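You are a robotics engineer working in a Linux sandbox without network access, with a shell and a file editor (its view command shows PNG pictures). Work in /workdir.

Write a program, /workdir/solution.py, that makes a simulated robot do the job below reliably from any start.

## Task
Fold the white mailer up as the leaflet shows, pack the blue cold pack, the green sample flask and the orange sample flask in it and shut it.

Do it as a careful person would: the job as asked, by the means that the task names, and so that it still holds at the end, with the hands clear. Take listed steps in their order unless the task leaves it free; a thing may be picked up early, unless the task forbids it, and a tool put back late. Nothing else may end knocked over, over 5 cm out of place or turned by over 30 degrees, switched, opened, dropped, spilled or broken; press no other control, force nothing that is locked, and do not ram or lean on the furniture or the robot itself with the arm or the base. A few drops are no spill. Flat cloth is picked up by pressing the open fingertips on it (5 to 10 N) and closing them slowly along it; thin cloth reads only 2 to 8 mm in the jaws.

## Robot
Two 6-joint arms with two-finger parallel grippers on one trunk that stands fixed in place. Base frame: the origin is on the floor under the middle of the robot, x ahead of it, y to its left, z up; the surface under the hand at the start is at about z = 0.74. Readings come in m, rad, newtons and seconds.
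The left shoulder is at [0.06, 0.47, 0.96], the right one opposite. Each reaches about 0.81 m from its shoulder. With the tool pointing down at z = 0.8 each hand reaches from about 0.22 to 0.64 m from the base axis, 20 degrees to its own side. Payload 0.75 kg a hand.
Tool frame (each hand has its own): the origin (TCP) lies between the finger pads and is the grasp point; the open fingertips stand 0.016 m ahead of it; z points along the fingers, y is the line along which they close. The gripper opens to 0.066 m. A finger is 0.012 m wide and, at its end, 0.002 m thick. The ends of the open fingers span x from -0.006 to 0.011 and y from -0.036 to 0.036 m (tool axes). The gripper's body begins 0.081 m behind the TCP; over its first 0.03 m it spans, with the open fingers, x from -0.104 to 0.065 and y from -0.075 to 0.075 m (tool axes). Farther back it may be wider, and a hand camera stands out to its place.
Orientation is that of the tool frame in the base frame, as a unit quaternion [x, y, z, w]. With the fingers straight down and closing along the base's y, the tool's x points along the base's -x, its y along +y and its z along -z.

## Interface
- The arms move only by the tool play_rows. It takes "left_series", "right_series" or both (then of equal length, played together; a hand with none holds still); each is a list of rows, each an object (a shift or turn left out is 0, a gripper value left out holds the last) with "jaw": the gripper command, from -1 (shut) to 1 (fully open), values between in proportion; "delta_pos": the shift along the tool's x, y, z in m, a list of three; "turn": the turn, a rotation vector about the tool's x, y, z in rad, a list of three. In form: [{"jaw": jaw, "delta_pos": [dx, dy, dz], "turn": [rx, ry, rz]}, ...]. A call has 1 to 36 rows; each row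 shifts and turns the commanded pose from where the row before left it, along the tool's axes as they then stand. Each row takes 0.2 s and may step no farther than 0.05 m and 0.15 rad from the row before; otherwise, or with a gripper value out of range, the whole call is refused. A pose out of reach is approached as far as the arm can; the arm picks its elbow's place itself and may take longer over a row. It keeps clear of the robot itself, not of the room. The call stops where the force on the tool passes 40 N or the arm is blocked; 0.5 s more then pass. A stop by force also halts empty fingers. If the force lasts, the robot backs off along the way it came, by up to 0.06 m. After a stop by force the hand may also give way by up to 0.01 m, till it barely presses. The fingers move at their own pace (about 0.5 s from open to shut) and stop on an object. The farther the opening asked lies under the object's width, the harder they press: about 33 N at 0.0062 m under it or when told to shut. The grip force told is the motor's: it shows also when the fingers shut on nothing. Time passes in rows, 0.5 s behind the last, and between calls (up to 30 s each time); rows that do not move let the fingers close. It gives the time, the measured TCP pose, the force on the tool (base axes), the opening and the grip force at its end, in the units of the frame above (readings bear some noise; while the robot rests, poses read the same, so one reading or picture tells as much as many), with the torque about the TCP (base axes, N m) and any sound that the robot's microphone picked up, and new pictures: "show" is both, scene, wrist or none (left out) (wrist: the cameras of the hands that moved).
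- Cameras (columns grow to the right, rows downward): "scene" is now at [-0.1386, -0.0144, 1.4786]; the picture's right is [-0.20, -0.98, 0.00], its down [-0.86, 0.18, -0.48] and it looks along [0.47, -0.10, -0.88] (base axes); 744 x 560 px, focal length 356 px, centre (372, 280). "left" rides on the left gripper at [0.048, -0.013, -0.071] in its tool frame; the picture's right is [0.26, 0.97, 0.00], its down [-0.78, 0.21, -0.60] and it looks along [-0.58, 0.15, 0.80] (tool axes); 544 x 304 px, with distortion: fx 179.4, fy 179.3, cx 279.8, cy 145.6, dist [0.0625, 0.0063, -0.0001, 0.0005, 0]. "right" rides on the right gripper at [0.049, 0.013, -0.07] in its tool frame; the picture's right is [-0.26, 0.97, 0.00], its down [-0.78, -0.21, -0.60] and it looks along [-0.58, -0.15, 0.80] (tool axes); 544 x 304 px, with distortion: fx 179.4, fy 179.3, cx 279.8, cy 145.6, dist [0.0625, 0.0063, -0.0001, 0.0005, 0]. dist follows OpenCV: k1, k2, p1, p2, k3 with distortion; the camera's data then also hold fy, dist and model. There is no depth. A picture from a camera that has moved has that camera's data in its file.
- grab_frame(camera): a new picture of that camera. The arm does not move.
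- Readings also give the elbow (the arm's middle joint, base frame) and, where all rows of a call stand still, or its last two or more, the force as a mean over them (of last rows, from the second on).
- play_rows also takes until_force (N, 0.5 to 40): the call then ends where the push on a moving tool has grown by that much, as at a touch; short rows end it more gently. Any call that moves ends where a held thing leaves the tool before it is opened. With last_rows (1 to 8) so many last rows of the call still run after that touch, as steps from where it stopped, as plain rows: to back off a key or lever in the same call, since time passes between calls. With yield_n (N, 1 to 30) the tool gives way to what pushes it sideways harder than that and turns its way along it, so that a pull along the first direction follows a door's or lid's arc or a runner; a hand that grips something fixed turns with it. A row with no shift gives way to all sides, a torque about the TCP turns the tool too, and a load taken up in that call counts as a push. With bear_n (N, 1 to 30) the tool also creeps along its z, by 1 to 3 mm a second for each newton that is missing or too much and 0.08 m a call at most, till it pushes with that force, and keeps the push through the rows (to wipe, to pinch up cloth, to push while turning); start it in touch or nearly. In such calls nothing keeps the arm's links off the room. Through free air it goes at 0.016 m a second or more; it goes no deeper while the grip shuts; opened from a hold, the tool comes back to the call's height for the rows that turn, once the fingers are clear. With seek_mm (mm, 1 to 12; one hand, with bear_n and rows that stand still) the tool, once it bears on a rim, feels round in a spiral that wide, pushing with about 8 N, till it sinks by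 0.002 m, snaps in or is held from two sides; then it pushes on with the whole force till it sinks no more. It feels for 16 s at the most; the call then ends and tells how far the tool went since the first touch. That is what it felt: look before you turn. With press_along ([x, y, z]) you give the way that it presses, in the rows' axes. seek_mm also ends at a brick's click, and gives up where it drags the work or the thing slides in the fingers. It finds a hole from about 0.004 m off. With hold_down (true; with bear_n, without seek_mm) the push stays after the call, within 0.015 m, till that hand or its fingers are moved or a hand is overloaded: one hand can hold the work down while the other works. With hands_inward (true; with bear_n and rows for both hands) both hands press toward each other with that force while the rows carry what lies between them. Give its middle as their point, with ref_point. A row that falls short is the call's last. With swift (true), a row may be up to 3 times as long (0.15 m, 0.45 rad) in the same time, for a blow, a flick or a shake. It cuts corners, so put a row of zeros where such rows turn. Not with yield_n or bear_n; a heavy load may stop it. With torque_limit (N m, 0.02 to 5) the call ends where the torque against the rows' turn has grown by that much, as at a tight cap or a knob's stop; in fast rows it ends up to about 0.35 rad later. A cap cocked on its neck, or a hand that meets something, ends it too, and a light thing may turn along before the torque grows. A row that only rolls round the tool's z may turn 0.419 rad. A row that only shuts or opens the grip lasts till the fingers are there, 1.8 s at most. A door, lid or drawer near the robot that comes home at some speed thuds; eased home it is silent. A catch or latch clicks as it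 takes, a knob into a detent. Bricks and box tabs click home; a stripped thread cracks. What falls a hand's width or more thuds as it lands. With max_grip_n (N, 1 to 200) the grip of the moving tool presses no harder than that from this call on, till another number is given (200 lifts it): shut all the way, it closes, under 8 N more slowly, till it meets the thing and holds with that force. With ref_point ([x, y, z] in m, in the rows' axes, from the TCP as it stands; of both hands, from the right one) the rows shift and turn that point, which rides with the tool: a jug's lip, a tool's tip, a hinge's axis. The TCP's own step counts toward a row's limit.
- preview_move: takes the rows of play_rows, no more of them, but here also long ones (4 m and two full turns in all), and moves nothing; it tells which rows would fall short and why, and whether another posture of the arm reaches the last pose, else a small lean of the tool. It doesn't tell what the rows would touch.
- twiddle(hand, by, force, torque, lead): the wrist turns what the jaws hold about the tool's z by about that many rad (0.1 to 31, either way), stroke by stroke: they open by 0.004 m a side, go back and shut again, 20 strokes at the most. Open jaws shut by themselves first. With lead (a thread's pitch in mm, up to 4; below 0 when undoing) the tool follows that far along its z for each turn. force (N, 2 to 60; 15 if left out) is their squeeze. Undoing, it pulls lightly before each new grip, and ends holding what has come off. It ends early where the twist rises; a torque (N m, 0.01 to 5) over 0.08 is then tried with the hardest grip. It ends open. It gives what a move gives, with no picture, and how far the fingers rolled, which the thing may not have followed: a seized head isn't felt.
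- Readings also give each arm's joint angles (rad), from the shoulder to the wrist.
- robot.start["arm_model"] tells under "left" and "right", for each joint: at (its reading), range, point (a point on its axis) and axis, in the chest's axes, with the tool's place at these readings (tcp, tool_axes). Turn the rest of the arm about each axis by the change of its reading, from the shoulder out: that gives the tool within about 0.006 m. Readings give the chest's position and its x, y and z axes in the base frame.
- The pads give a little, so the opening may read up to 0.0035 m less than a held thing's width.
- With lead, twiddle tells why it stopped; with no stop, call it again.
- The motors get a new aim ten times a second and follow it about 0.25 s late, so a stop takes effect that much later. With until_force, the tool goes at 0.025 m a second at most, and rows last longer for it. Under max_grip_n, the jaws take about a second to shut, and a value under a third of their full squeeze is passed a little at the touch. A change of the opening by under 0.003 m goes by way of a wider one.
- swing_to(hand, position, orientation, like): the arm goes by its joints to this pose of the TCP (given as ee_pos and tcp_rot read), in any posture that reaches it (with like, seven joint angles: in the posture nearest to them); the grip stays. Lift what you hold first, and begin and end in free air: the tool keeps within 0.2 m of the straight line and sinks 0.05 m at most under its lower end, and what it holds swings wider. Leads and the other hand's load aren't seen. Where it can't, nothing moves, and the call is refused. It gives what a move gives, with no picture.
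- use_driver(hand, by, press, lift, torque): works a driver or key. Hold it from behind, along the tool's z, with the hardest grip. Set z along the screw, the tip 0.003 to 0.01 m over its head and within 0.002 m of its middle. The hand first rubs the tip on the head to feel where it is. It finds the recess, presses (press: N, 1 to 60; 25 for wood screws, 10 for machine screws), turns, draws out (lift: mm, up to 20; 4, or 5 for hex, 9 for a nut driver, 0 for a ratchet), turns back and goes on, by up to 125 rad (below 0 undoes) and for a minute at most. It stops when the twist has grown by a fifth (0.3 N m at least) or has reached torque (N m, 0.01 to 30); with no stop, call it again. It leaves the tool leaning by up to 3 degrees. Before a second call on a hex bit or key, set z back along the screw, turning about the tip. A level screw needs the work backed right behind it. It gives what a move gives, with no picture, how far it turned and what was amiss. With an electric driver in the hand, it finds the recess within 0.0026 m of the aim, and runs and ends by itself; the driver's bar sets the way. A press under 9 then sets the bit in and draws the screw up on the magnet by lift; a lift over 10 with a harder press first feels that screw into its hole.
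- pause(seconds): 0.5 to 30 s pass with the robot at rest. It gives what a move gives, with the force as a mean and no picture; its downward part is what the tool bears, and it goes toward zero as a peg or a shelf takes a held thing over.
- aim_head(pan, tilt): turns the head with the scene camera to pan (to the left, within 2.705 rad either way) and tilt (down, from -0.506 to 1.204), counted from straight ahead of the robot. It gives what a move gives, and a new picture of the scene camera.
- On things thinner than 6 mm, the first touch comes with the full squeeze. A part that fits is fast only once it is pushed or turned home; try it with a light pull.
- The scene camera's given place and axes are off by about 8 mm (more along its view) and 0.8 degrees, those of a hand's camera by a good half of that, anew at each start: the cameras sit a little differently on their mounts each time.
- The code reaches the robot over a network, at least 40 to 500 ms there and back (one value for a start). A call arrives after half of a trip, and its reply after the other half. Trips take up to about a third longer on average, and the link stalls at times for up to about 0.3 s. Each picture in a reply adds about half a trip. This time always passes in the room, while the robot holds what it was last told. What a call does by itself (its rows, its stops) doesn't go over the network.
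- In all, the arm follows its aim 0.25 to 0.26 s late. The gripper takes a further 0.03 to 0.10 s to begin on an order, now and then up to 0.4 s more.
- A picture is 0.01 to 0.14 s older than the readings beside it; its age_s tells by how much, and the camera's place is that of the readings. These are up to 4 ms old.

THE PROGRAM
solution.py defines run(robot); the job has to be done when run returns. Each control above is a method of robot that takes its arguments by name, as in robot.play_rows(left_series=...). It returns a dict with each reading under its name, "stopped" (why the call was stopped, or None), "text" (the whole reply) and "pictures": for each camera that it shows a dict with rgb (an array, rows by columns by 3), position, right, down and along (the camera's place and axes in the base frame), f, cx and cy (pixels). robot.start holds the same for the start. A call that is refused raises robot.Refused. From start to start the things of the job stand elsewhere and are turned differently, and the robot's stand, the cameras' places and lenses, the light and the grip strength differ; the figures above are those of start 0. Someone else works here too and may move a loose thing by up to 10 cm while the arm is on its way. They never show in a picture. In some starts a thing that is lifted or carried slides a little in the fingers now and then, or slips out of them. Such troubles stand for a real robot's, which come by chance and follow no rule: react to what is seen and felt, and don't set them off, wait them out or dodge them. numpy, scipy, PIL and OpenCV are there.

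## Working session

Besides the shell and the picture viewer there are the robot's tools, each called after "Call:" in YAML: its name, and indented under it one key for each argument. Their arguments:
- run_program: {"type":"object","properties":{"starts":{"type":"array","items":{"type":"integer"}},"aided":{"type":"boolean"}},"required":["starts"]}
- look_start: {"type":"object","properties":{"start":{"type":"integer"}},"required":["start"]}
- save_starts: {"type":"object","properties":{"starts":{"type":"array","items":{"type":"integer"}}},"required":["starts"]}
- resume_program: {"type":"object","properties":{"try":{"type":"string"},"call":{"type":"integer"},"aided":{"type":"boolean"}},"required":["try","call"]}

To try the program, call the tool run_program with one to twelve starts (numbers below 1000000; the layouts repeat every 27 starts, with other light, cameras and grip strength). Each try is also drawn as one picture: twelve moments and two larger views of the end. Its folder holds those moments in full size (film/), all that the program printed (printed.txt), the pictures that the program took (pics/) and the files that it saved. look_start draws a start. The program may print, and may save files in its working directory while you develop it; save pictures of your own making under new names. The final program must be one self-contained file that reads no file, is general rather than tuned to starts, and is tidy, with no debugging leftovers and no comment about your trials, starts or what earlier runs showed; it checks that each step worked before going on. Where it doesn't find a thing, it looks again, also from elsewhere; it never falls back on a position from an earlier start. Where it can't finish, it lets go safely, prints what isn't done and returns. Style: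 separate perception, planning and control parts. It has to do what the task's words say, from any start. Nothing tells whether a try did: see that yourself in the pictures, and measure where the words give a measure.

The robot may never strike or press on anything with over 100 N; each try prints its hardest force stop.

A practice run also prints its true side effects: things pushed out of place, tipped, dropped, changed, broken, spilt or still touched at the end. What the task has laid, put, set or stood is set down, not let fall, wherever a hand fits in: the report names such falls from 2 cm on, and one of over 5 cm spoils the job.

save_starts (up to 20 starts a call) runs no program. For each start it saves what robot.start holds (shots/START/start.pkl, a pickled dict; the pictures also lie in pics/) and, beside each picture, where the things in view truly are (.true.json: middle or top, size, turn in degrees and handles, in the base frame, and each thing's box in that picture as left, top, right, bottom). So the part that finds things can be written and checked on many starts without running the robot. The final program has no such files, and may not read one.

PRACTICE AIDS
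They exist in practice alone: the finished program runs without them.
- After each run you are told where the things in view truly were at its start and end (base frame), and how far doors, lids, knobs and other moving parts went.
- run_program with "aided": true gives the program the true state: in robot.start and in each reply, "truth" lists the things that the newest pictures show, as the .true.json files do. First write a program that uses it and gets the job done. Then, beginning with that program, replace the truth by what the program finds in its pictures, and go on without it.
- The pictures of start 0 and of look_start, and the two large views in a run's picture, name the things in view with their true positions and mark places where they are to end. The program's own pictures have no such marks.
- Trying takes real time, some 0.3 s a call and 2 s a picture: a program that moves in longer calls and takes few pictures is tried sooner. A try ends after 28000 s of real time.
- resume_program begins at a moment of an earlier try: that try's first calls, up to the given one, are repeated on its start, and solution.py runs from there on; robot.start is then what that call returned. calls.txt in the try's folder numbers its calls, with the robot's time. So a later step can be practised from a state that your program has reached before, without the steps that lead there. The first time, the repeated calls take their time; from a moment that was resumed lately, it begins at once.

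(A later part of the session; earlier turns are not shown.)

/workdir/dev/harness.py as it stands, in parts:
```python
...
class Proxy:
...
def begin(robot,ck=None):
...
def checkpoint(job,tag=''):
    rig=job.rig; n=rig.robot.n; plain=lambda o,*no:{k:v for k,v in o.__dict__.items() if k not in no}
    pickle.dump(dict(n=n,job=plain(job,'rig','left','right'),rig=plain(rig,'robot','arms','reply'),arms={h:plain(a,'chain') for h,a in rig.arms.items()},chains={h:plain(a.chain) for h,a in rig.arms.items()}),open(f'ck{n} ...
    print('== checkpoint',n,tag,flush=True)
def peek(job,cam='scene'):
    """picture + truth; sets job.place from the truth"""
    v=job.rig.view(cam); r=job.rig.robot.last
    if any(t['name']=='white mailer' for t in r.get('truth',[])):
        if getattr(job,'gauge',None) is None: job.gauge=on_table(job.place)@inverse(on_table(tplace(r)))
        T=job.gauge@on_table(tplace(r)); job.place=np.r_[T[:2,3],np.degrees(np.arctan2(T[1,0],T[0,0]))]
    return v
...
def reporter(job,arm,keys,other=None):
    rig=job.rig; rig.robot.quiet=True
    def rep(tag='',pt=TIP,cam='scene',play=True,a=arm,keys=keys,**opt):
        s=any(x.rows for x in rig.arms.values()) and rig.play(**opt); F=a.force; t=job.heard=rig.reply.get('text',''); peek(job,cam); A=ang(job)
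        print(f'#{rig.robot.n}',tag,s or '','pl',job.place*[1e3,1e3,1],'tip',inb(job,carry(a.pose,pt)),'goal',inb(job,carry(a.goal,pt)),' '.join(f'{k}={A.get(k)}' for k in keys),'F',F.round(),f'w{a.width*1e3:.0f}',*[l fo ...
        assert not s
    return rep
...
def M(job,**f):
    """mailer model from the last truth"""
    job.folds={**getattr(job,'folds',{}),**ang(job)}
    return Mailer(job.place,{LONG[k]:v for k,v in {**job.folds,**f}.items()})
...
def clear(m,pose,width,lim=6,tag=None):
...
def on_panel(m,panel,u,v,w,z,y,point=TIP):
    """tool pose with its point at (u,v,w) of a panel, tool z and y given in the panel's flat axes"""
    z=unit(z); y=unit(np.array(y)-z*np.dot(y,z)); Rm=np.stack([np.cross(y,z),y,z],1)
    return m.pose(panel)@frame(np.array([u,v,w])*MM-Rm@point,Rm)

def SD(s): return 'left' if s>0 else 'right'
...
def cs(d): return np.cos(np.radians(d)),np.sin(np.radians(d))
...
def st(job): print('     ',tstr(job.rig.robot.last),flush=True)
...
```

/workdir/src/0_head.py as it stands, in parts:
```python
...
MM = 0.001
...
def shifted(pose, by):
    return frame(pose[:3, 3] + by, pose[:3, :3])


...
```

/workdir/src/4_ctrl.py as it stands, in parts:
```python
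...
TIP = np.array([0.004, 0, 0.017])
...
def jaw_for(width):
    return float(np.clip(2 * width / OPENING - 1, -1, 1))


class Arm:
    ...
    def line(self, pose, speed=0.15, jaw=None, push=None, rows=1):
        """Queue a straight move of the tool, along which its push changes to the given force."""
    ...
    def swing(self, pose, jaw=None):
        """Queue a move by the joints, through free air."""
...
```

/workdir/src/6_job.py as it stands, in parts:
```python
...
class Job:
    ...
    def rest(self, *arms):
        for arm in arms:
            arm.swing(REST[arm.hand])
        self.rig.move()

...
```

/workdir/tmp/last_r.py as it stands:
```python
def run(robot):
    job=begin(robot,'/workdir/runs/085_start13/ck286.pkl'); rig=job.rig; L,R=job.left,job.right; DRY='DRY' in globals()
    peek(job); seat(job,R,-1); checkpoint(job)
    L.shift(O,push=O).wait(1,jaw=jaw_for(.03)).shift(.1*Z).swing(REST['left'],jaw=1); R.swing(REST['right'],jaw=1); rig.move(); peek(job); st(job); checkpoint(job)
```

```bash
cd /workdir; cat src/2_percept.py src/5_plan.py src/6_job.py; cat dev/design.py dev/dry.py dev/off.py dev/mk.sh dev/l.sh
```

```text
# ----------------------------------------------------------------------------------------
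# Perception
# ----------------------------------------------------------------------------------------

def told_pose(picture):
    axes = np.stack([picture["right"], picture["down"], picture["along"]], 1)
    return frame(picture["position"], Rotation.from_matrix(axes).as_matrix())


class View:
    """A picture together with the pose of the camera that took it."""

    def __init__(self, picture, pose):
        self.picture, self.pose = picture, pose
        self.rgb = picture["rgb"].astype(np.float32)
        self.pale = cv2.GaussianBlur(self.rgb.min(2), (0, 0), 0.7)

    def project(self, points, pose=None):
        picture = self.picture
        seen = carry(inverse(self.pose if pose is None else pose), points)
        depth = np.maximum(seen[..., 2], 1e-3)
        x, y = seen[..., 0] / depth, seen[..., 1] / depth
        k1, k2, p1, p2 = picture.get("dist", np.zeros(5))[:4]
        r2 = np.minimum(x * x + y * y, 9)
        gain = 1 + k1 * r2 + k2 * r2 * r2
        column = x * gain + 2 * p1 * x * y + p2 * (r2 + 2 * x * x)
        row = y * gain + p1 * (r2 + 2 * y * y) + 2 * p2 * x * y
        return np.stack([picture["cx"] + picture["f"] * column - 0.5,
                         picture["cy"] + picture.get("fy", picture["f"]) * row - 0.5], -1)

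    def from_above(self, xs, ys, height):
        """The picture laid on a level plane, with rows along xs and columns along ys."""
        grid = np.stack(np.meshgrid(xs, ys, [height], indexing="ij"), -1)[:, :, 0]
        pixels = self.project(grid).astype(np.float32)
        return cv2.remap(self.rgb, pixels[..., 0], pixels[..., 1], cv2.INTER_LINEAR)


def sample(image, pixels):
    return ndimage.map_coordinates(image, [pixels[..., 1], pixels[..., 0]], order=1, cval=np.nan)


def best_offsets(strength, offsets, reach):
    """Per row of edge strengths, the offset of the best edge near the middle and its strength."""
    best = np.clip(np.argmax(strength * np.exp(-0.5 * (offsets / reach) ** 2), 1), 1, len(offsets) - 2)
    before, at, after = (strength[np.arange(len(best)), best + i] for i in (-1, 0, 1))
    bend = before - 2 * at + after
    fine = np.clip(0.5 * (before - after) / np.where(bend < 0, bend, -np.inf), -1, 1)
    return offsets[best] + fine * (offsets[1] - offsets[0]), at


def fit_edges(project, state, spread, measure, reaches):
    """Fit a state so that the points project(state) fall on edges, in searches that narrow.

    measure(state, reach) gives the edges' pixels, their normals and which of them were found.
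    Returns the state, what the edges tell about it (an inverse covariance) and how many fit.
    """
    prior, start = np.diag(1 / np.square(spread)), state
    for reach in reaches:
        edges, normals, found = measure(state, reach)
        scale = max(0.5, reach / 5)
        for _ in range(3):
            pixels = project(state)
            miss = ((edges - pixels) * normals).sum(1)
            slopes = np.stack([((project(state + step) - pixels) * normals).sum(1) / step.sum()
                               for step in np.diag(spread) * 1e-3], 1)
            weight = found / (scale ** 2 + miss ** 2) / 4
            knowledge = slopes.T @ (weight[:, None] * slopes)
            state = state + np.linalg.solve(knowledge + prior, slopes.T @ (weight * miss) - prior @ (state - start))
    return state, knowledge, int((found & (abs(miss) < 1)).sum())


def image_normals(view, points, tangents, outward, pose=None):
    """The pixels of points on edges, and the edges' normals in the picture on the outward side."""
    pixels = view.project(points, pose)
    along = unit(view.project(points + MM * tangents, pose) - pixels + 1e-9)
    normals = np.stack([along[:, 1], -along[:, 0]], 1)
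    side = ((view.project(points + MM * outward, pose) - pixels) * normals).sum(1)
    return pixels, normals * np.where(side < 0, -1, 1)[:, None]


# The corners of a finger in the tool's frame, with y counted from its pad.
FINGER_OUTLINE = [((0.0174, 0.0205, -0.025), (0.0088, 0.0024, 0.017), 14, X),
                  ((0.0088, 0.0001, 0.017), (-0.0009, 0.0001, 0.0169), 6, Z),
                  ((-0.0009, 0.0001, 0.0169), (-0.0194, 0.0052, -0.035), 14, -X)]
OPENING = 0.066


def find_mount(picture, told):
    """A hand camera's true pose in the tool's frame, from where it sees the open fingers."""
    points, tangents, signs = [], [], []
    for side in (1, -1):
        for start, end, count, _ in FINGER_OUTLINE:
            start, end = (np.add(corner, OPENING / 2 * Y) * [1, side, 1] for corner in (start, end))
            shares = np.linspace(0.08, 0.94, count) if count > 6 else np.linspace(0.2, 0.8, count)
            points += [start + share * (end - start) for share in shares]
            tangents += [unit(end - start)] * count
            signs += [side] * count
    points, tangents, signs = np.array(points), np.array(tangents), np.array(signs)
    view = View(picture, told)

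    def outline(step):
        pixels = view.project(points, nudged(told, step))
        along = unit(view.project(points + MM * tangents, nudged(told, step)) - pixels)
        return pixels, np.stack([-along[:, 1], along[:, 0]], 1) * signs[:, None]

    def measure(step, reach):
        pixels, normals = outline(step)
        offsets = np.arange(-reach - 1, reach + 1.1, 0.5)
        line = sample(sharp, pixels[:, None] + offsets[:, None] * normals[:, None])
        offset, strength = best_offsets(np.nan_to_num(line[:, 4:] - line[:, :-4]), offsets[2:-2], np.inf)
        return pixels + offset[:, None] * normals, normals, strength > 15

    sharp = cv2.GaussianBlur(view.rgb[..., 1], (0, 0), 0.7)
    soft = np.log(cv2.GaussianBlur(view.rgb[..., 1], (0, 0), 1.5) + 15)
    steps = np.arange(-0.016, 0.0161, 0.0016)
    shifts = np.stack(np.meshgrid(steps, steps, steps), -1).reshape(-1, 3)
    pixels, normals = view.project(points - shifts[:, None]), outline(np.zeros(6))[1]
    contrast = np.nan_to_num(sample(soft, pixels + 3 * normals) - sample(soft, pixels - 3 * normals))
    score = np.minimum(contrast, 0.5).mean(1) - np.square(shifts / 0.087).sum(1)
    step = np.r_[shifts[np.argmax(score)], 0, 0, 0]
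    step = fit_edges(lambda step: view.project(points, nudged(told, step)), step,
                     [0.01] * 3 + [0.01] * 3, measure, (6, 4, 3, 2))[0]
    return nudged(told, step)


def spot_blank(view):
    """The flat blank's rough place (x, y, yaw) and how well it matches, from a view of the table."""
    cell = 4 * MM
    xs, ys = np.arange(-0.2, 0.9, cell), np.arange(-0.8, 0.6, cell)
    top = view.from_above(xs, ys, TABLE + CARD)
    pale, bright = top.min(2), top.max(2)
    work = np.ix_((xs > 0.22) & (xs < 0.64), abs(ys + 0.15) < 0.4)
    white = np.percentile(pale[work], 90)
    card = (pale > 0.68 * white) & (pale > 0.75 * bright)
    evidence = np.where(card, 1, np.where(bright > 0.4 * white, -1, 0)).astype(np.float32)
    half, best = 88, (-np.inf, None)
    for yaw in range(-60, 61, 3):
        corners = flat_polygon() @ turn(Z, yaw)[:2, :2].T / cell + half
        inside = cv2.fillPoly(np.zeros((2 * half + 1,) * 2, np.float32), [np.int32(corners[:, ::-1].round())], 1)
        pattern = 2 * inside - cv2.dilate(inside, np.ones((13, 13)))
        score = cv2.matchTemplate(evidence, pattern, cv2.TM_CCORR) / abs(pattern).sum()
        row, column = np.unravel_index(score.argmax(), score.shape)
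        if score[row, column] > best[0]:
            best = score[row, column], np.array([xs[row + half], ys[column + half], yaw])
    return best[1], best[0]


def sight_on_blank(view, place, reaches):
    """The camera's pose as the flat blank's outline shows it: pose, inverse covariance, edge count."""
    points, outward = flat_edges()
    points, outward = carry(on_table(place), points), outward @ turn(Z, place[2]).T
    white, bright = np.percentile(view.pale, 97), view.rgb.max(2)

    def measure(step, reach):
        pixels, normals = image_normals(view, points, np.cross(outward, Z), outward, nudged(view.pose, step))
        offsets = np.arange(-reach - 3, reach + 3.1, 0.5)
        lines = pixels[:, None] + offsets[:, None] * normals[:, None]
        pale = sample(view.pale, lines)
        card_on_table = (pale[:, :-12] > 0.55 * white) & (sample(bright, lines)[:, 12:] > 0.36 * white)
        drop = np.nan_to_num((pale[:, 4:-8] - pale[:, 8:-4]) * card_on_table)
        offset, strength = best_offsets(drop, offsets[6:-6], reach)
        return pixels + offset[:, None] * normals, normals, strength > 0.1 * white

    step, knowledge, count = fit_edges(lambda step: view.project(points, nudged(view.pose, step)), np.zeros(6),
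                                       [0.008] * 3 + [0.05] * 3, measure, reaches)
    return nudged(view.pose, step), knowledge, count


class Survey:
    """Finds both arms' errors, the scene camera's pose and the blank's place from sights on the blank."""

    def __init__(self, chains, mounts, scene_pose, place):
        self.chains, self.mounts, self.told_scene, self.first_place = chains, mounts, scene_pose, place
        self.place, self.scene_pose, self.sights = place, scene_pose, []
        arm = Chain.ERROR_SPREAD
        self.spread = np.r_[0.05, 0.05, 10, [0.008] * 3, [0.014] * 3, arm, arm]
        self.state = np.zeros(len(self.spread))

    def add(self, camera, q, pose, knowledge):
        """Take in a camera's pose that was sighted with the blank at its present estimate."""
        play = np.zeros(6) if camera == "scene" else np.square([0.9 * MM] * 3 + [0.004] * 3)
        covariance = np.linalg.inv(knowledge + np.eye(6)) + np.diag(play)
        weights = np.linalg.cholesky(np.linalg.inv(covariance)).T
        self.sights.append((camera, q, inverse(on_table(self.place)) @ pose, weights))
        self.state = optimize.least_squares(self.misses, self.state, loss="soft_l1", f_scale=2).x
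        self.place, self.scene_pose, errors = self._unpack(self.state)
        for hand in HANDS:
            self.chains[hand].error = errors[hand]

    def _unpack(self, state):
        values = state * self.spread
        errors = dict(zip(HANDS, np.split(values[9:], 2)))
        return self.first_place + values[:3], nudged(self.told_scene, values[3:9]), errors

    def misses(self, state):
        place, scene_pose, errors = self._unpack(state)
        misses = [state]
        for camera, q, relative, weights in self.sights:
            pose = scene_pose
            if camera != "scene":
                pose = self.chains[camera].true_pose(q, errors[camera]) @ self.mounts[camera]
            misses.append(weights @ gap(on_table(place) @ relative, pose))
        return np.concatenate(misses)


# ----------------------------------------------------------------------------------------
# Planning
# ----------------------------------------------------------------------------------------

REST = {"left": hand_pose([0.32, 0.20, 0.96], -30), "right": hand_pose([0.36, -0.45, 0.95], 10)}

# Poses from which the hands' cameras see the flat blank in widely different postures.
SURVEY_POSES = {
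    "left": [hand_pose([0.33, -0.13, 0.86], 0, 40, -30), hand_pose([0.33, -0.02, 0.84], -20, 30, -100),
             hand_pose([0.38, 0.00, 0.87], -90), hand_pose([0.41, 0.03, 0.87], 180, 35, -20),
             hand_pose([0.50, -0.04, 0.85], 180, 30, -80)],
    "right": [hand_pose([0.42, -0.28, 0.85], -130, 35, 60), hand_pose([0.41, -0.38, 0.86], 20, 20, 80),
              hand_pose([0.32, -0.12, 0.86], 50, 10, -100), hand_pose([0.40, -0.36, 0.84], 110, 15, -60),
              hand_pose([0.50, -0.20, 0.86], 170, 5, 30)]}


# ----------------------------------------------------------------------------------------
# The job
# ----------------------------------------------------------------------------------------

class Job:
    def __init__(self, robot):
        self.rig = Rig(robot)
        self.left, self.right = (self.rig.arms[hand] for hand in HANDS)
        self.place = None

    def rest(self, *arms):
        for arm in arms:
            arm.swing(REST[arm.hand])
        self.rig.move()

    def survey(self):
        """Find the flat blank, and true up the arms and the scene camera against it."""
        rig = self.rig
        self.rest(self.left, self.right)
        view = rig.view("scene")
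        place, match = spot_blank(view)
        survey = Survey({hand: arm.chain for hand, arm in rig.arms.items()}, rig.mounts, view.pose, place)
        survey.add("scene", None, *sight_on_blank(view, place, (6, 4, 3, 2, 2))[:2])
        for arm in (self.left, self.right):
            for pose in SURVEY_POSES[arm.hand]:
                arm.swing(pose).wait()
                rig.move()
                pose, knowledge, count = sight_on_blank(rig.view(arm.hand), survey.place, (25, 25, 16, 16, 10, 6, 4, 3, 3))
                print(arm.hand, count, gap(arm.pose @ rig.mounts[arm.hand], pose) * [1e3, 1e3, 1e3, 57, 57, 57])
                if count > 70:
                    survey.add(arm.hand, arm.q, pose, knowledge)
            self.rest(arm)
        self.place, rig.scene_pose = survey.place, survey.scene_pose
        print(survey.place*[1e3,1e3,1], survey.misses(survey.state)[39:].reshape(-1,6), [a.chain.error*1e3 for a in rig.arms.values()])
"""offline design of hand orientations"""
exec(open('/workdir/dev/off.py').read())
from scipy.spatial import cKDTree
np.set_printoptions(precision=2)
def _f2():
    P=[]
    for d in np.r_[0,6,12,np.arange(20,90,9.)]:
        h=min(5+22*d/67,27); c=4*max(0,1-d/67); t=min(2.4+25.6*d/62,28)
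        P.append(np.array([[c+i*h,j*t,17-d] for i in (-1,0,1) for j in (0,1)])*MM)
    return np.vstack(P)
F2=_f2(); BODY2={'rail':_box((-23,23),(-75,75),(89,117),14),'cube':_box((40,63),(-25,25),(87,107),14),'mount':_box((-120,-23),(-25,25),(107,152),16),'wrist':_box((-32,32),(-32,32),(117,240),22)}
def cloud2(pose,width):
    f=F2+Y*max(width,0)/2; return {k:carry(pose,p) for k,p in {'f':np.vstack([f,f*[1,-1,1]]),**BODY2}.items()}
DEEP=np.tile(17-F2[:,2]*1e3,2)
def arm_cloud(hand,pose,width,q=None):
    c=CH[hand]; q=c.posture(pose) if q is None else q; P=[*cloud2(pose,width).values()]
    if q is not None:
        pts=c.links(q)[2]; line=np.linspace(pts[4],pts[2],12); P+= [line+d*.03 for d in (X,-X,Y,-Y,Z,-Z)]
    return np.vstack(P)
def obstacles(p):
    """distance of points to the plate, the wall, the leaflet, the tank and the nozzle"""
    return {'plate':np.maximum(p[:,0]-.167,p[:,2]-.83).min(),'wall':(p[:,1]+.57).min(),'tank':np.maximum(np.hypot(p[:,0]-.515,p[:,1]-.245)-.085,p[:,2]-.825).min(),
            'nozzle':np.maximum(np.hypot(p[:,0]-.31,p[:,1]-.2)-.075,p[:,2]-.79).min(),'leaflet':np.maximum(.65-p[:,0],p[:,2]-1.05).min()}
def margins(hand,pose,m,width,q0,touch=(),other=None,ignore=()):
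    """name -> (value, wanted)"""
    c=CH[hand]; q,miss=c.joints(pose,q0); out={'miss':(-miss*3e3,0),'q5':(abs(q[4])*60,22),'q3':(q[2]*60,30),'lim':(min((q-c.limits[:,0])[[0,1,3,4,5]].min(),(c.limits[:,1]-q).min())*60,12)}
    C=cloud2(pose,width); allp=np.vstack(list(C.values())); cut=np.cumsum([len(v) for v in C.values()])[:-1]
    for name in PANELS:
        if name in ignore: continue
        d=m.distance(name,allp)*1e3
        for part,dd in zip(C,np.split(d,cut)):
            if part=='f':
                if name in touch: out[f'f/{name}']=((dd-.05*DEEP)[DEEP>15].min()*2,0)
                else: out[f'f/{name}']=(dd.min(),4)
            else: out[f'{part}/{name}']=(dd.min(),14)
    body=allp[cut[0]:]; out['table']=((body[:,2].min()-TABLE)*1e3,28); out['f/table']=(((C['f'][:,2]-TABLE)*1e3-.1*DEEP)[DEEP>15].min(),0)
    for k,v in obstacles(allp).items(): out[k]=(v*1e3,20)
    if other is not None: out['other']=(other.query(arm_cloud(hand,pose,width,q))[0].min()*1e3,28)
    return out,q
def ori(x): return x[0],np.hypot(x[1],x[2]),np.degrees(np.arctan2(x[2],x[1]))
def bad(out,slack=.5): return '; '.join(f'{k} {v:.0f}' for k,(v,w) in out.items() if v<w-slack)
def design(hand,stages,guess,stay=.03,smooth=.06,other=None,fix=()):
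    """stages: dicts with p (point in the mailer's frame, mm), m, width, touch, point; guess: (heading, lean, toward) each"""
    other=None if other is None else cKDTree(other); prev=None; q=None; res=[]
    for st_,g in zip(stages,guess):
        m=st_['m']; x0=np.array([g[0],g[1]*cs(g[2])[0],g[1]*cs(g[2])[1]],float); oth=cKDTree(st_['other']) if 'other' in st_ else other
        def pose(x): h,l,t=ori(x); return hand_pose(m.point(*st_['p']),h+m.place[2],l,t+m.place[2],st_.get('point',TIP))
        if q is None or st_.get('fresh'):
            q=CH[hand].posture(pose(x0))
            if q is None: q=(sols(hand,pose(x0)) or [np.array([0,.4,1.3,0,1.4,0])])[0]
        ev=lambda x: margins(hand,pose(x),m,st_.get('width',0),q,st_.get('touch',()),oth,st_.get('ignore',()))
        def r(x): return np.r_[[max(w-v,0) for v,w in ev(x)[0].values()],stay*(x-x0)*[.5,1,1],smooth*(x-(x0 if prev is None else prev))*[.5,1,1]]
        x=x0 if stay>9 else optimize.least_squares(r,x0,diff_step=None,x_scale=5,max_nfev=25,jac=lambda x:np.stack([(r(x+d)-r(x-d))/2 for d in np.eye(3)],1)).x
        out,q=ev(x); prev=x; res.append(pose(x)); print(st_.get('tag',''),np.round(st_['p']),np.round(ori(x)),'q',q,bad(out),flush=True)
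    return res
def check(hand,poses,ms,width=0,touch=(),other=None,q=None):
    other=None if other is None else cKDTree(other)
    for i,(p,m) in enumerate(zip(poses,ms)):
        if q is None: q=CH[hand].posture(p)
        if q is None: q=(sols(hand,p) or [np.array([0,.4,1.3,0,1.4,0])])[0]
        out,q=margins(hand,p,m,width[i] if np.ndim(width) else width,q,touch,other); print(i,'q',q,bad(out))
def MF(S,**f): return Mailer(S,{LONG[k]:v for k,v in f.items()})
def ear_point(s,wall,t,r=43,w=27,off=5):
    c,n=cs(t); return wall*(59-r*n+off*c),s*(90+r*c+off*n),w
"""kinematic dry run of solution.py from a checkpoint: catches errors and unreachable poses"""
import sys,os,traceback,pickle,re,numpy as np
os.makedirs('/workdir/tmp/dry',exist_ok=True); os.chdir('/workdir/tmp/dry')
src=open('/workdir/solution.py').read(); G={'__name__':'sol','DRY':True}; exec(compile(src,'solution.py','exec'),G)
out=sys.stdout
class Fake:
    class Refused(Exception): pass
    def __init__(s): s.start={}; s.q=None; s.t=0; s.w={'left':.066,'right':.066}; s.pics=pickle.load(open('/workdir/shots/13/start.pkl','rb'))['pictures']
    def reply(s,pics=()):
        r={'time_s':s.t,'stopped':None,'text':'','pictures':{c:s.pics[c] for c in pics}}
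        for h,a in s.job.rig.arms.items():
            P=a.chain.read_pose(a.goal_q); q=np.zeros(7); q[[0,1,3,4,5,6]]=a.goal_q
            r.update({h+'_gripper_force':0,h+'_ee_pos':P[:3,3],h+'_tcp_rot':G['Rotation'].from_matrix(P[:3,:3]).as_quat(),h+'_joint angles':q,h+'_ft_force':-a.push,h+'_wrist_torque':[0,0,0],h+'_grip_width':s.w[h]})
        return r
    def play_rows(s,**k):
        for h in ('left','right'):
            for r in k.get(h+'_series',[]):
                if 'jaw' in r: s.w[h]=.06 if k.get('max_grip_n',200)<20 else (r['jaw']+1)*.033
        s.t+=.2*len(k.get('left_series') or k['right_series'])+.7; return s.reply()
    def pause(s,seconds): s.t+=seconds; return s.reply()
    def grab_frame(s,camera): return {'pictures':{camera:s.pics[camera]},'text':''}
_step=G['Arm']._step
def step(a,q,jaw=None):
    lim=min((q-a.chain.limits[:,0]).min(),(a.chain.limits[:,1]-q).min())
    if abs(q[4])<.28 or lim<.08: print('  ! singular/limit',a.hand,'call',f.job.rig.robot.n+1,q.round(2).tolist(),file=out)
    _step(a,q,jaw)
G['Arm']._step=step
f=Fake(); b=G['begin']
def begin(robot,ck=None):
    f.job=b(robot,ck); return f.job
G['begin']=begin
try: G['run'](f); print('dry ok, sim s',round(f.t),file=out)
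except Exception: print(''.join(traceback.format_exc().splitlines(True)[-7:]),file=out)
"""offline access to the code with a checkpoint's calibration"""
import sys,pickle,numpy as np,glob
src=''.join(open(f).read() for f in sorted(glob.glob('/workdir/src/[0-9]_*.py')))+open('/workdir/dev/harness.py').read()+open('/workdir/dev/steps.py').read()
exec(compile(src,'all','exec'),globals())
d=pickle.load(open('/workdir/runs/053_start13/ck85.pkl','rb')); CH={}
for h in HANDS: CH[h]=Chain.__new__(Chain); CH[h].__dict__.update(d['chains'][h])
def sols(h,pose):
    c=CH[h]; out=[]; reach=pose[:3,3]-.2*pose[:3,2]-c.shoulder; hd=np.arctan2(reach[1],reach[0])*c.axes[0][2]
    for r4 in (-1.5,0,1.5):
        for p in (-1,1):
            for r6 in (-2,0,2):
                q,m=c.joints(pose,np.array([hd,.4,1.3,r4,p,r6]))
                if m<.001 and q[2]>0 and not any(abs(q-o).max()<.05 for o in out): out.append(q)
    return out
cat > tmp/last_r.py
cat src/[0-9]_*.py dev/harness.py dev/steps.py tmp/last_r.py > solution.py
n=$(ls -d runs/* | tail -1 | sed 's/runs.//;s/_.*//'); cat dev/steps.py tmp/last_r.py > tmp/hist/after_$n.py
[ "$1" = n ] || python3 dev/dry.py
cat $(ls -d /workdir/runs/* | tail -1)/log.txt
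```

```bash
cd /workdir; ls runs/087_start13 runs/087_start13/film runs/087_start13/pics | head -100; ls tmp/hist | tail -30
```

```text
runs/087_start13:
calls.txt
ck314.pkl
ck316.pkl
film
film.png
log.txt
pics
printed.txt
shot287_scene.pkl
shot289_scene.pkl
shot291_scene.pkl
shot293_scene.pkl
shot295_scene.pkl
shot297_scene.pkl
shot299_scene.pkl
shot301_scene.pkl
shot303_scene.pkl
shot305_scene.pkl
shot312_scene.pkl
shot314_scene.pkl
shot316_scene.pkl
solution.py

runs/087_start13/film:
00_357s.png
01_357s.png
02_359s.png
03_366s.png
04_369s.png
05_374s.png
06_377s.png
07_382s.png
08_385s.png
09_391s.png
10_400s.png
11_400s.png

runs/087_start13/pics:
337_scene.json
337_scene.png
338_scene.json
338_scene.png
340_scene.json
340_scene.png
342_scene.json
342_scene.png
344_scene.json
344_scene.png
346_scene.json
346_scene.png
348_scene.json
348_scene.png
350_scene.json
350_scene.png
352_scene.json
352_scene.png
354_scene.json
354_scene.png
356_scene.json
356_scene.png
363_scene.json
363_scene.png
365_scene.json
365_scene.png
367_scene.json
367_scene.png
after_061.py
after_062.py
after_063.py
after_064.py
after_065.py
after_066.py
after_067.py
after_068.py
after_069.py
after_070.py
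after_071.py
after_072.py
after_073.py
after_074.py
after_075.py
after_076.py
after_077.py
after_078.py
after_079.py
after_080.py
after_081.py
after_082.py
after_083.py
after_084.py
after_085.py
after_086.py
```

View /workdir/runs/087_start13/film.png

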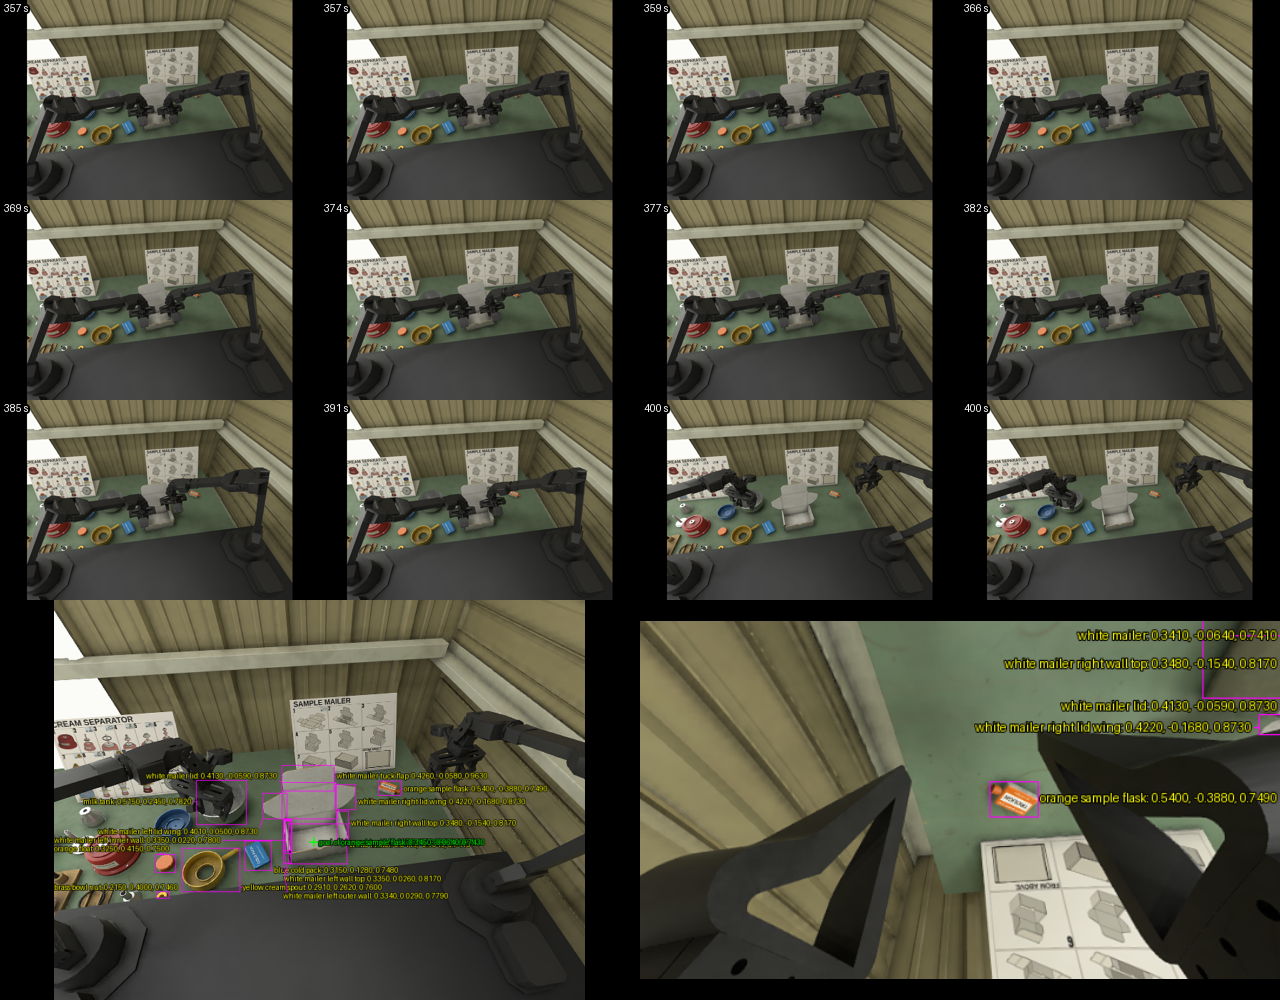

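View /workdir/start0/pics/000_scene.png

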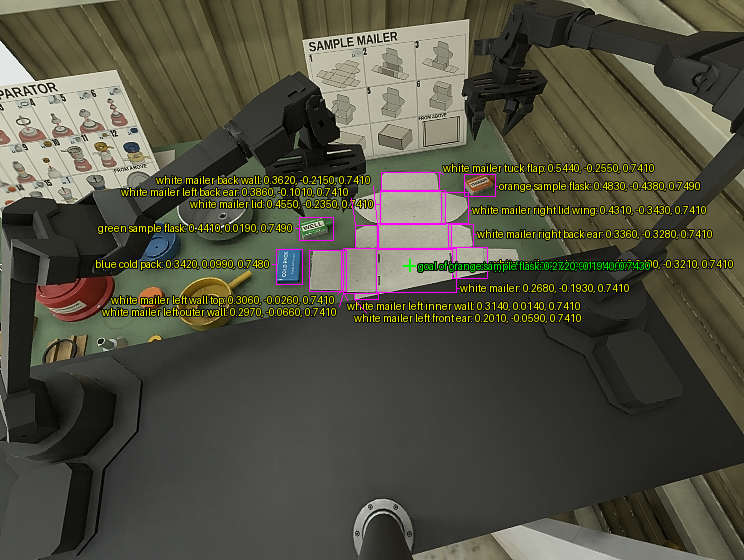

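```bash
cd /workdir; python3 - <<'E'
import pickle,json
r=pickle.load(open('runs/087_start13/shot316_scene.pkl','rb'))
for t in r['truth']: print(json.dumps(t)[:330])
E
cat runs/087_start13/printed.txt | tail -20 | cut -c1-400
```

```text
{"name": "white mailer", "centre": [0.341, -0.064, 0.741], "size": [0.186, 0.118, 0.003], "yaw": -86.0, "tilt": 0, "foot_top_z": [0.74, 0.743]}
{"name": "blue cold pack", "centre": [0.315, 0.128, 0.748], "size": [0.09, 0.055, 0.017], "yaw": 24.0, "tilt": 0, "foot_top_z": [0.74, 0.757]}
{"name": "white mailer inside", "top": [0.345, -0.064, 0.743], "size": [0.142, 0.091], "yaw": -86.0}
{"name": "orange sample flask", "centre": [0.54, -0.388, 0.749], "size": [0.082, 0.045, 0.018], "yaw": -125.0, "tilt": 0, "foot_top_z": [0.74, 0.758]}
{"name": "white mailer left lid wing", "centre": [0.401, 0.05, 0.873], "handles": [[0.395, 0.08, 0.885]], "moves": "turns", "axis": [0.15, 0.01, 0.99], "pivot": [0.407, 0.023, 0.872], "now": 9.1, "shut_open": [90.0, 0.0]}
{"name": "white mailer left wall top", "centre": [0.335, 0.026, 0.817], "moves": "turns", "axis": [1.0, 0.08, 0.0], "pivot": [0.334, 0.03, 0.817], "now": 84.4, "shut_open": [90.0, 0.0]}
{"name": "yellow cream spout", "centre": [0.291, 0.262, 0.76], "size": [0.173, 0.116, 0.04], "yaw": -55.0, "tilt": 0, "foot_top_z": [0.74, 0.78]}
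{"name": "white mailer left outer wall", "centre": [0.334, 0.029, 0.779], "moves": "turns", "axis": [1.0, 0.08, 0.0], "pivot": [0.334, 0.029, 0.741], "now": 89.6, "shut_open": [90.0, 0.0]}
{"name": "white mailer left inner wall", "centre": [0.335, 0.022, 0.78], "handles": [[0.335, 0.022, 0.751]], "moves": "turns", "axis": [1.0, 0.08, 0.0], "pivot": [0.335, 0.023, 0.817], "now": 95.0, "shut_open": [90.0, 0.0]}
{"name": "white mailer tuck flap", "centre": [0.426, -0.058, 0.963], "handles": [[0.43, -0.057, 0.989]], "moves": "turns", "axis": [0.08, -1.0, 0.0], "pivot": [0.422, -0.058, 0.93], "now": 0.5, "shut_open": [90.0, 0.0]}
{"name": "milk tank", "centre": [0.515, 0.245, 0.782], "size": [0.17, 0.17, 0.085], "yaw": -90.0, "tilt": 0, "foot_top_z": [0.74, 0.825]}
{"name": "white mailer lid", "centre": [0.413, -0.059, 0.873], "moves": "turns", "axis": [0.08, -1.0, 0.0], "pivot": [0.405, -0.059, 0.816], "now": -5.1, "shut_open": [90.0, 0.0]}
{"name": "white mailer right lid wing", "centre": [0.422, -0.168, 0.873], "handles": [[0.426, -0.198, 0.884]], "moves": "turns", "axis": [-0.15, -0.01, -0.99], "pivot": [0.419, -0.14, 0.872], "now": -0.8, "shut_open": [90.0, 0.0]}
{"name": "orange float", "centre": [0.325, 0.415, 0.75], "size": [0.052, 0.052, 0.02], "yaw": -90.0, "tilt": 0, "foot_top_z": [0.74, 0.76]}
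{"name": "brass bowl nut", "centre": [0.215, 0.4, 0.746], "size": [0.03, 0.03, 0.013], "yaw": -180.0, "tilt": 0, "foot_top_z": [0.74, 0.753]}
{"name": "white mailer right wall top", "centre": [0.348, -0.154, 0.817], "moves": "turns", "axis": [-1.0, -0.08, 0.0], "pivot": [0.348, -0.158, 0.817], "now": 84.9, "shut_open": [90.0, 0.0]}
```

```bash
cd /workdir; ls pics tmp/*.png | head -60; ls runs | head -100 | tr '\n' ' '
```

```text
tmp/a.png
tmp/b.png
tmp/blank.png
tmp/lay0.png
tmp/lay1.png
tmp/leaf.png
tmp/m.png
tmp/m0.png
tmp/m12.png
tmp/m18.png
tmp/m24.png
tmp/m6.png
tmp/w1.png
tmp/w3.png

pics:
003_start3 004_start6 005_start6 006_start6 007_start6 008_start6 009_start6 010_start6 011_start33 011_start6 011_start60 012_start12 012_start6 013_start13 014_start13 015_start13 016_start13 017_start13 018_start13 019_start13 020_start13 021_start13 022_start13 023_start13 024_start13 025_start13 026_start13 027_start13 028_start13 029_start13 030_start13 031_start13 032_start13 033_start13 034_start13 035_start13 036_start13 037_start13 038_start13 039_start13 040_start13 041_start13 042_start13 043_start13 044_start13 045_start13 046_start13 047_start13 048_start13 049_start13 050_start13 051_start13 052_start13 053_start13 054_start13 055_start13 056_start13 057_start13 058_start13 059_start13 060_start13 061_start13 062_start13 063_start13 064_start13 065_start13 066_start13 067_start13 068_start13 069_start13 070_start13 071_start13 072_start13 073_start13 074_start13 075_start13 076_start13 077_start13 078_start13 079_start13 080_start13 081_start13 082_start13 083_start13 084_start13 085_start13 086_start13 087_start13 
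```

View /workdir/tmp/leaf.png

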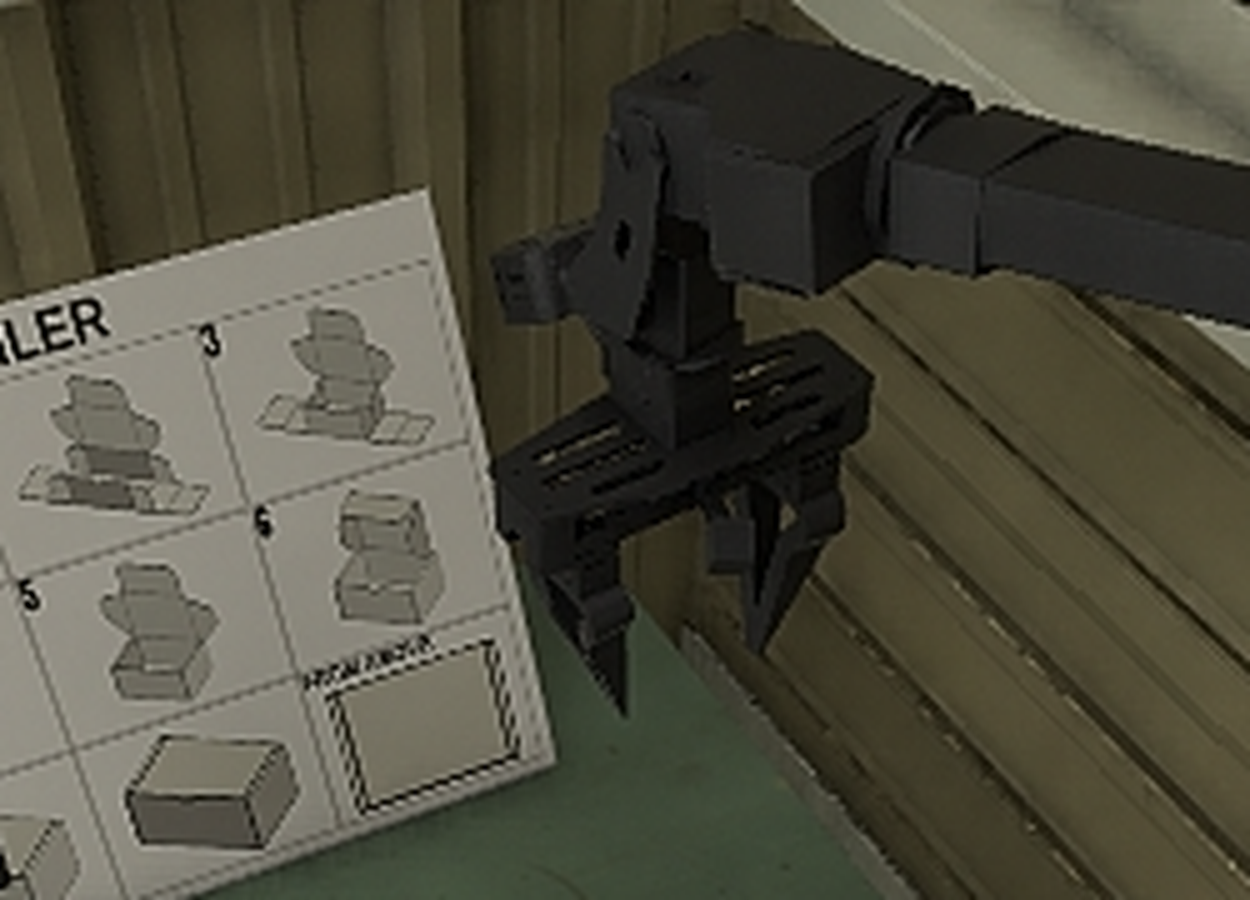

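```bash
cd /workdir; cat >> dev/steps.py <<'E'
def wing_pose(m,s,f,v,width,a=55,lean=50):
    c,n=cs(lean); return on_panel(m,'lid',134+a,s*v,1.5+f,(-c,-s*n,0),-s*Z,TIP-s*Y*width*MM/2)
def do_wing(job,a,s):
    k=SD(s)[0].upper(); rep=reporter(job,a,(k+'w','lid','B','F','flap')); m=M(job)
    def go(*pts,speed=.08,tag=None,**o):
        for f,v,width in pts: a.line(wing_pose(m,s,f,v,width),speed,jaw=jaw_for(width*MM))
        rep(tag or (f,v),TIP-s*Y*width*MM/2,**o); clear(M(job),a.pose,a.width,1,tag='')
    a.swing(shifted(wing_pose(m,s,-30,185,0),.03*Z),jaw=-1)
    go((-30,185,0),(-30,130,0),speed=.15)
    go((0,130,0),(22,121,10))
    go((36,107,40),(42,88,66))
    go((40,66,66),(34,48,66))
    go((24,46,46),(12,46,22),(1.5,46,0),speed=.04)
    go((1.5,46,0),(1.5,46,0),(1.5,46,0))
    go((22,46,44),(40,55,66),speed=.05)
    go((42,90,66),(42,150,66)); st(job)
E
cat > tmp/r.py <<'E'
def run(robot):
    job=begin(robot,'/workdir/runs/087_start13/ck316.pkl'); rig=job.rig; L,R=job.left,job.right; DRY='DRY' in globals()
    if DRY: job.folds=dict(B=86,F=84,lid=-5,Lo=90,Lt=85,Li=95,Ro=90,Rt=85,Ri=95,LFe=90,RFe=90,LBe=90,RBe=90)
    peek(job); st(job)
    do_wing(job,L,1); job.rest(L); peek(job); do_wing(job,R,-1); peek(job,'right'); checkpoint(job)
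E
sh dev/mk.sh < tmp/r.py; cat tmp/dry/log.txt | cut -c1-200 | tail -30
```

```text
dry ok, sim s 31
   clear  
#325 (34, 48)  pl [346.1 -62.1   4.1] tip [ 39.3  48.  136. ] goal [ 39.3  48.  136. ] Lw=None lid=None B=None F=None flap=None F [-0. -0. -0.] w66
   clear  cube/left wing 0
#327 (1.5, 46)  pl [346.1 -62.1   4.1] tip [ 71.4  46.  130.9] goal [ 71.4  46.  130.9] Lw=None lid=None B=None F=None flap=None F [-0. -0. -0.] w0
   clear  f+/lid -1; f+/flap -0; f+/left wing -0; f-/lid -0; f-/flap -0; f-/left wing -0; cube/left wing -0
#329 (1.5, 46)  pl [346.1 -62.1   4.1] tip [ 71.4  46.  130.9] goal [ 71.4  46.  130.9] Lw=None lid=None B=None F=None flap=None F [-0. -0. -0.] w0
   clear  f+/lid -1; f+/flap -0; f+/left wing -0; f-/lid -0; f-/flap -0; f-/left wing -0; cube/left wing -0
#331 (40, 55)  pl [346.1 -62.1   4.1] tip [ 33.3  55.  136.9] goal [ 33.3  55.  136.9] Lw=None lid=None B=None F=None flap=None F [-0. -0. -0.] w66
   clear  cube/left wing -0
#333 (42, 150)  pl [346.1 -62.1   4.1] tip [ 31.4 150.  137.2] goal [ 31.4 150.  137.2] Lw=None lid=None B=None F=None flap=None F [-0. -0. -0.] w66
   clear  
      
#337 (-30, 130)  pl [346.1 -62.1   4.1] tip [ 102.5 -130.   125.9] goal [ 102.5 -130.   125.9] Rw=None lid=None B=None F=None flap=None F [-0. -0. -0.] w0
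   clear  
#339 (22, 121)  pl [346.1 -62.1   4.1] tip [  51.1 -121.   134.1] goal [  51.1 -121.   134.1] Rw=None lid=None B=None F=None flap=None F [-0. -0. -0.] w10
   clear  f-/right wing -1
#341 (42, 88)  pl [346.1 -62.1   4.1] tip [ 31.4 -88.  137.2] goal [ 31.4 -88.  137.2] Rw=None lid=None B=None F=None flap=None F [-0. -0. -0.] w66
   clear  
#343 (34, 48)  pl [346.1 -62.1   4.1] tip [ 39.3 -48.  136. ] goal [ 39.3 -48.  136. ] Rw=None lid=None B=None F=None flap=None F [-0. -0. -0.] w66
   clear  cube/right wing 0
#345 (1.5, 46)  pl [346.1 -62.1   4.1] tip [ 71.4 -46.  130.9] goal [ 71.4 -46.  130.9] Rw=None lid=None B=None F=None flap=None F [-0. -0. -0.] w0
   clear  f+/lid -0; f+/flap -0; f+/right wing -0; f-/lid -1; f-/flap -0; f-/right wing -0; cube/right wing -0
#347 (1.5, 46)  pl [346.1 -62.1   4.1] tip [ 71.4 -46.  130.9] goal [ 71.4 -46.  130.9] Rw=None lid=None B=None F=None flap=None F [-0. -0. -0.] w0
   clear  f+/lid -0; f+/flap -0; f+/right wing -0; f-/lid -1; f-/flap -0; f-/right wing -0; cube/right wing -0
#349 (40, 55)  pl [346.1 -62.1   4.1] tip [ 33.3 -55.  136.9] goal [ 33.3 -55.  136.9] Rw=None lid=None B=None F=None flap=None F [-0. -0. -0.] w66
   clear  cube/right wing -0
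#351 (42, 150)  pl [346.1 -62.1   4.1] tip [  31.4 -150.   137.2] goal [  31.4 -150.   137.2] Rw=None lid=None B=None F=None flap=None F [-0. -0. -0.] w66
   clear  
      
== checkpoint 352 
```

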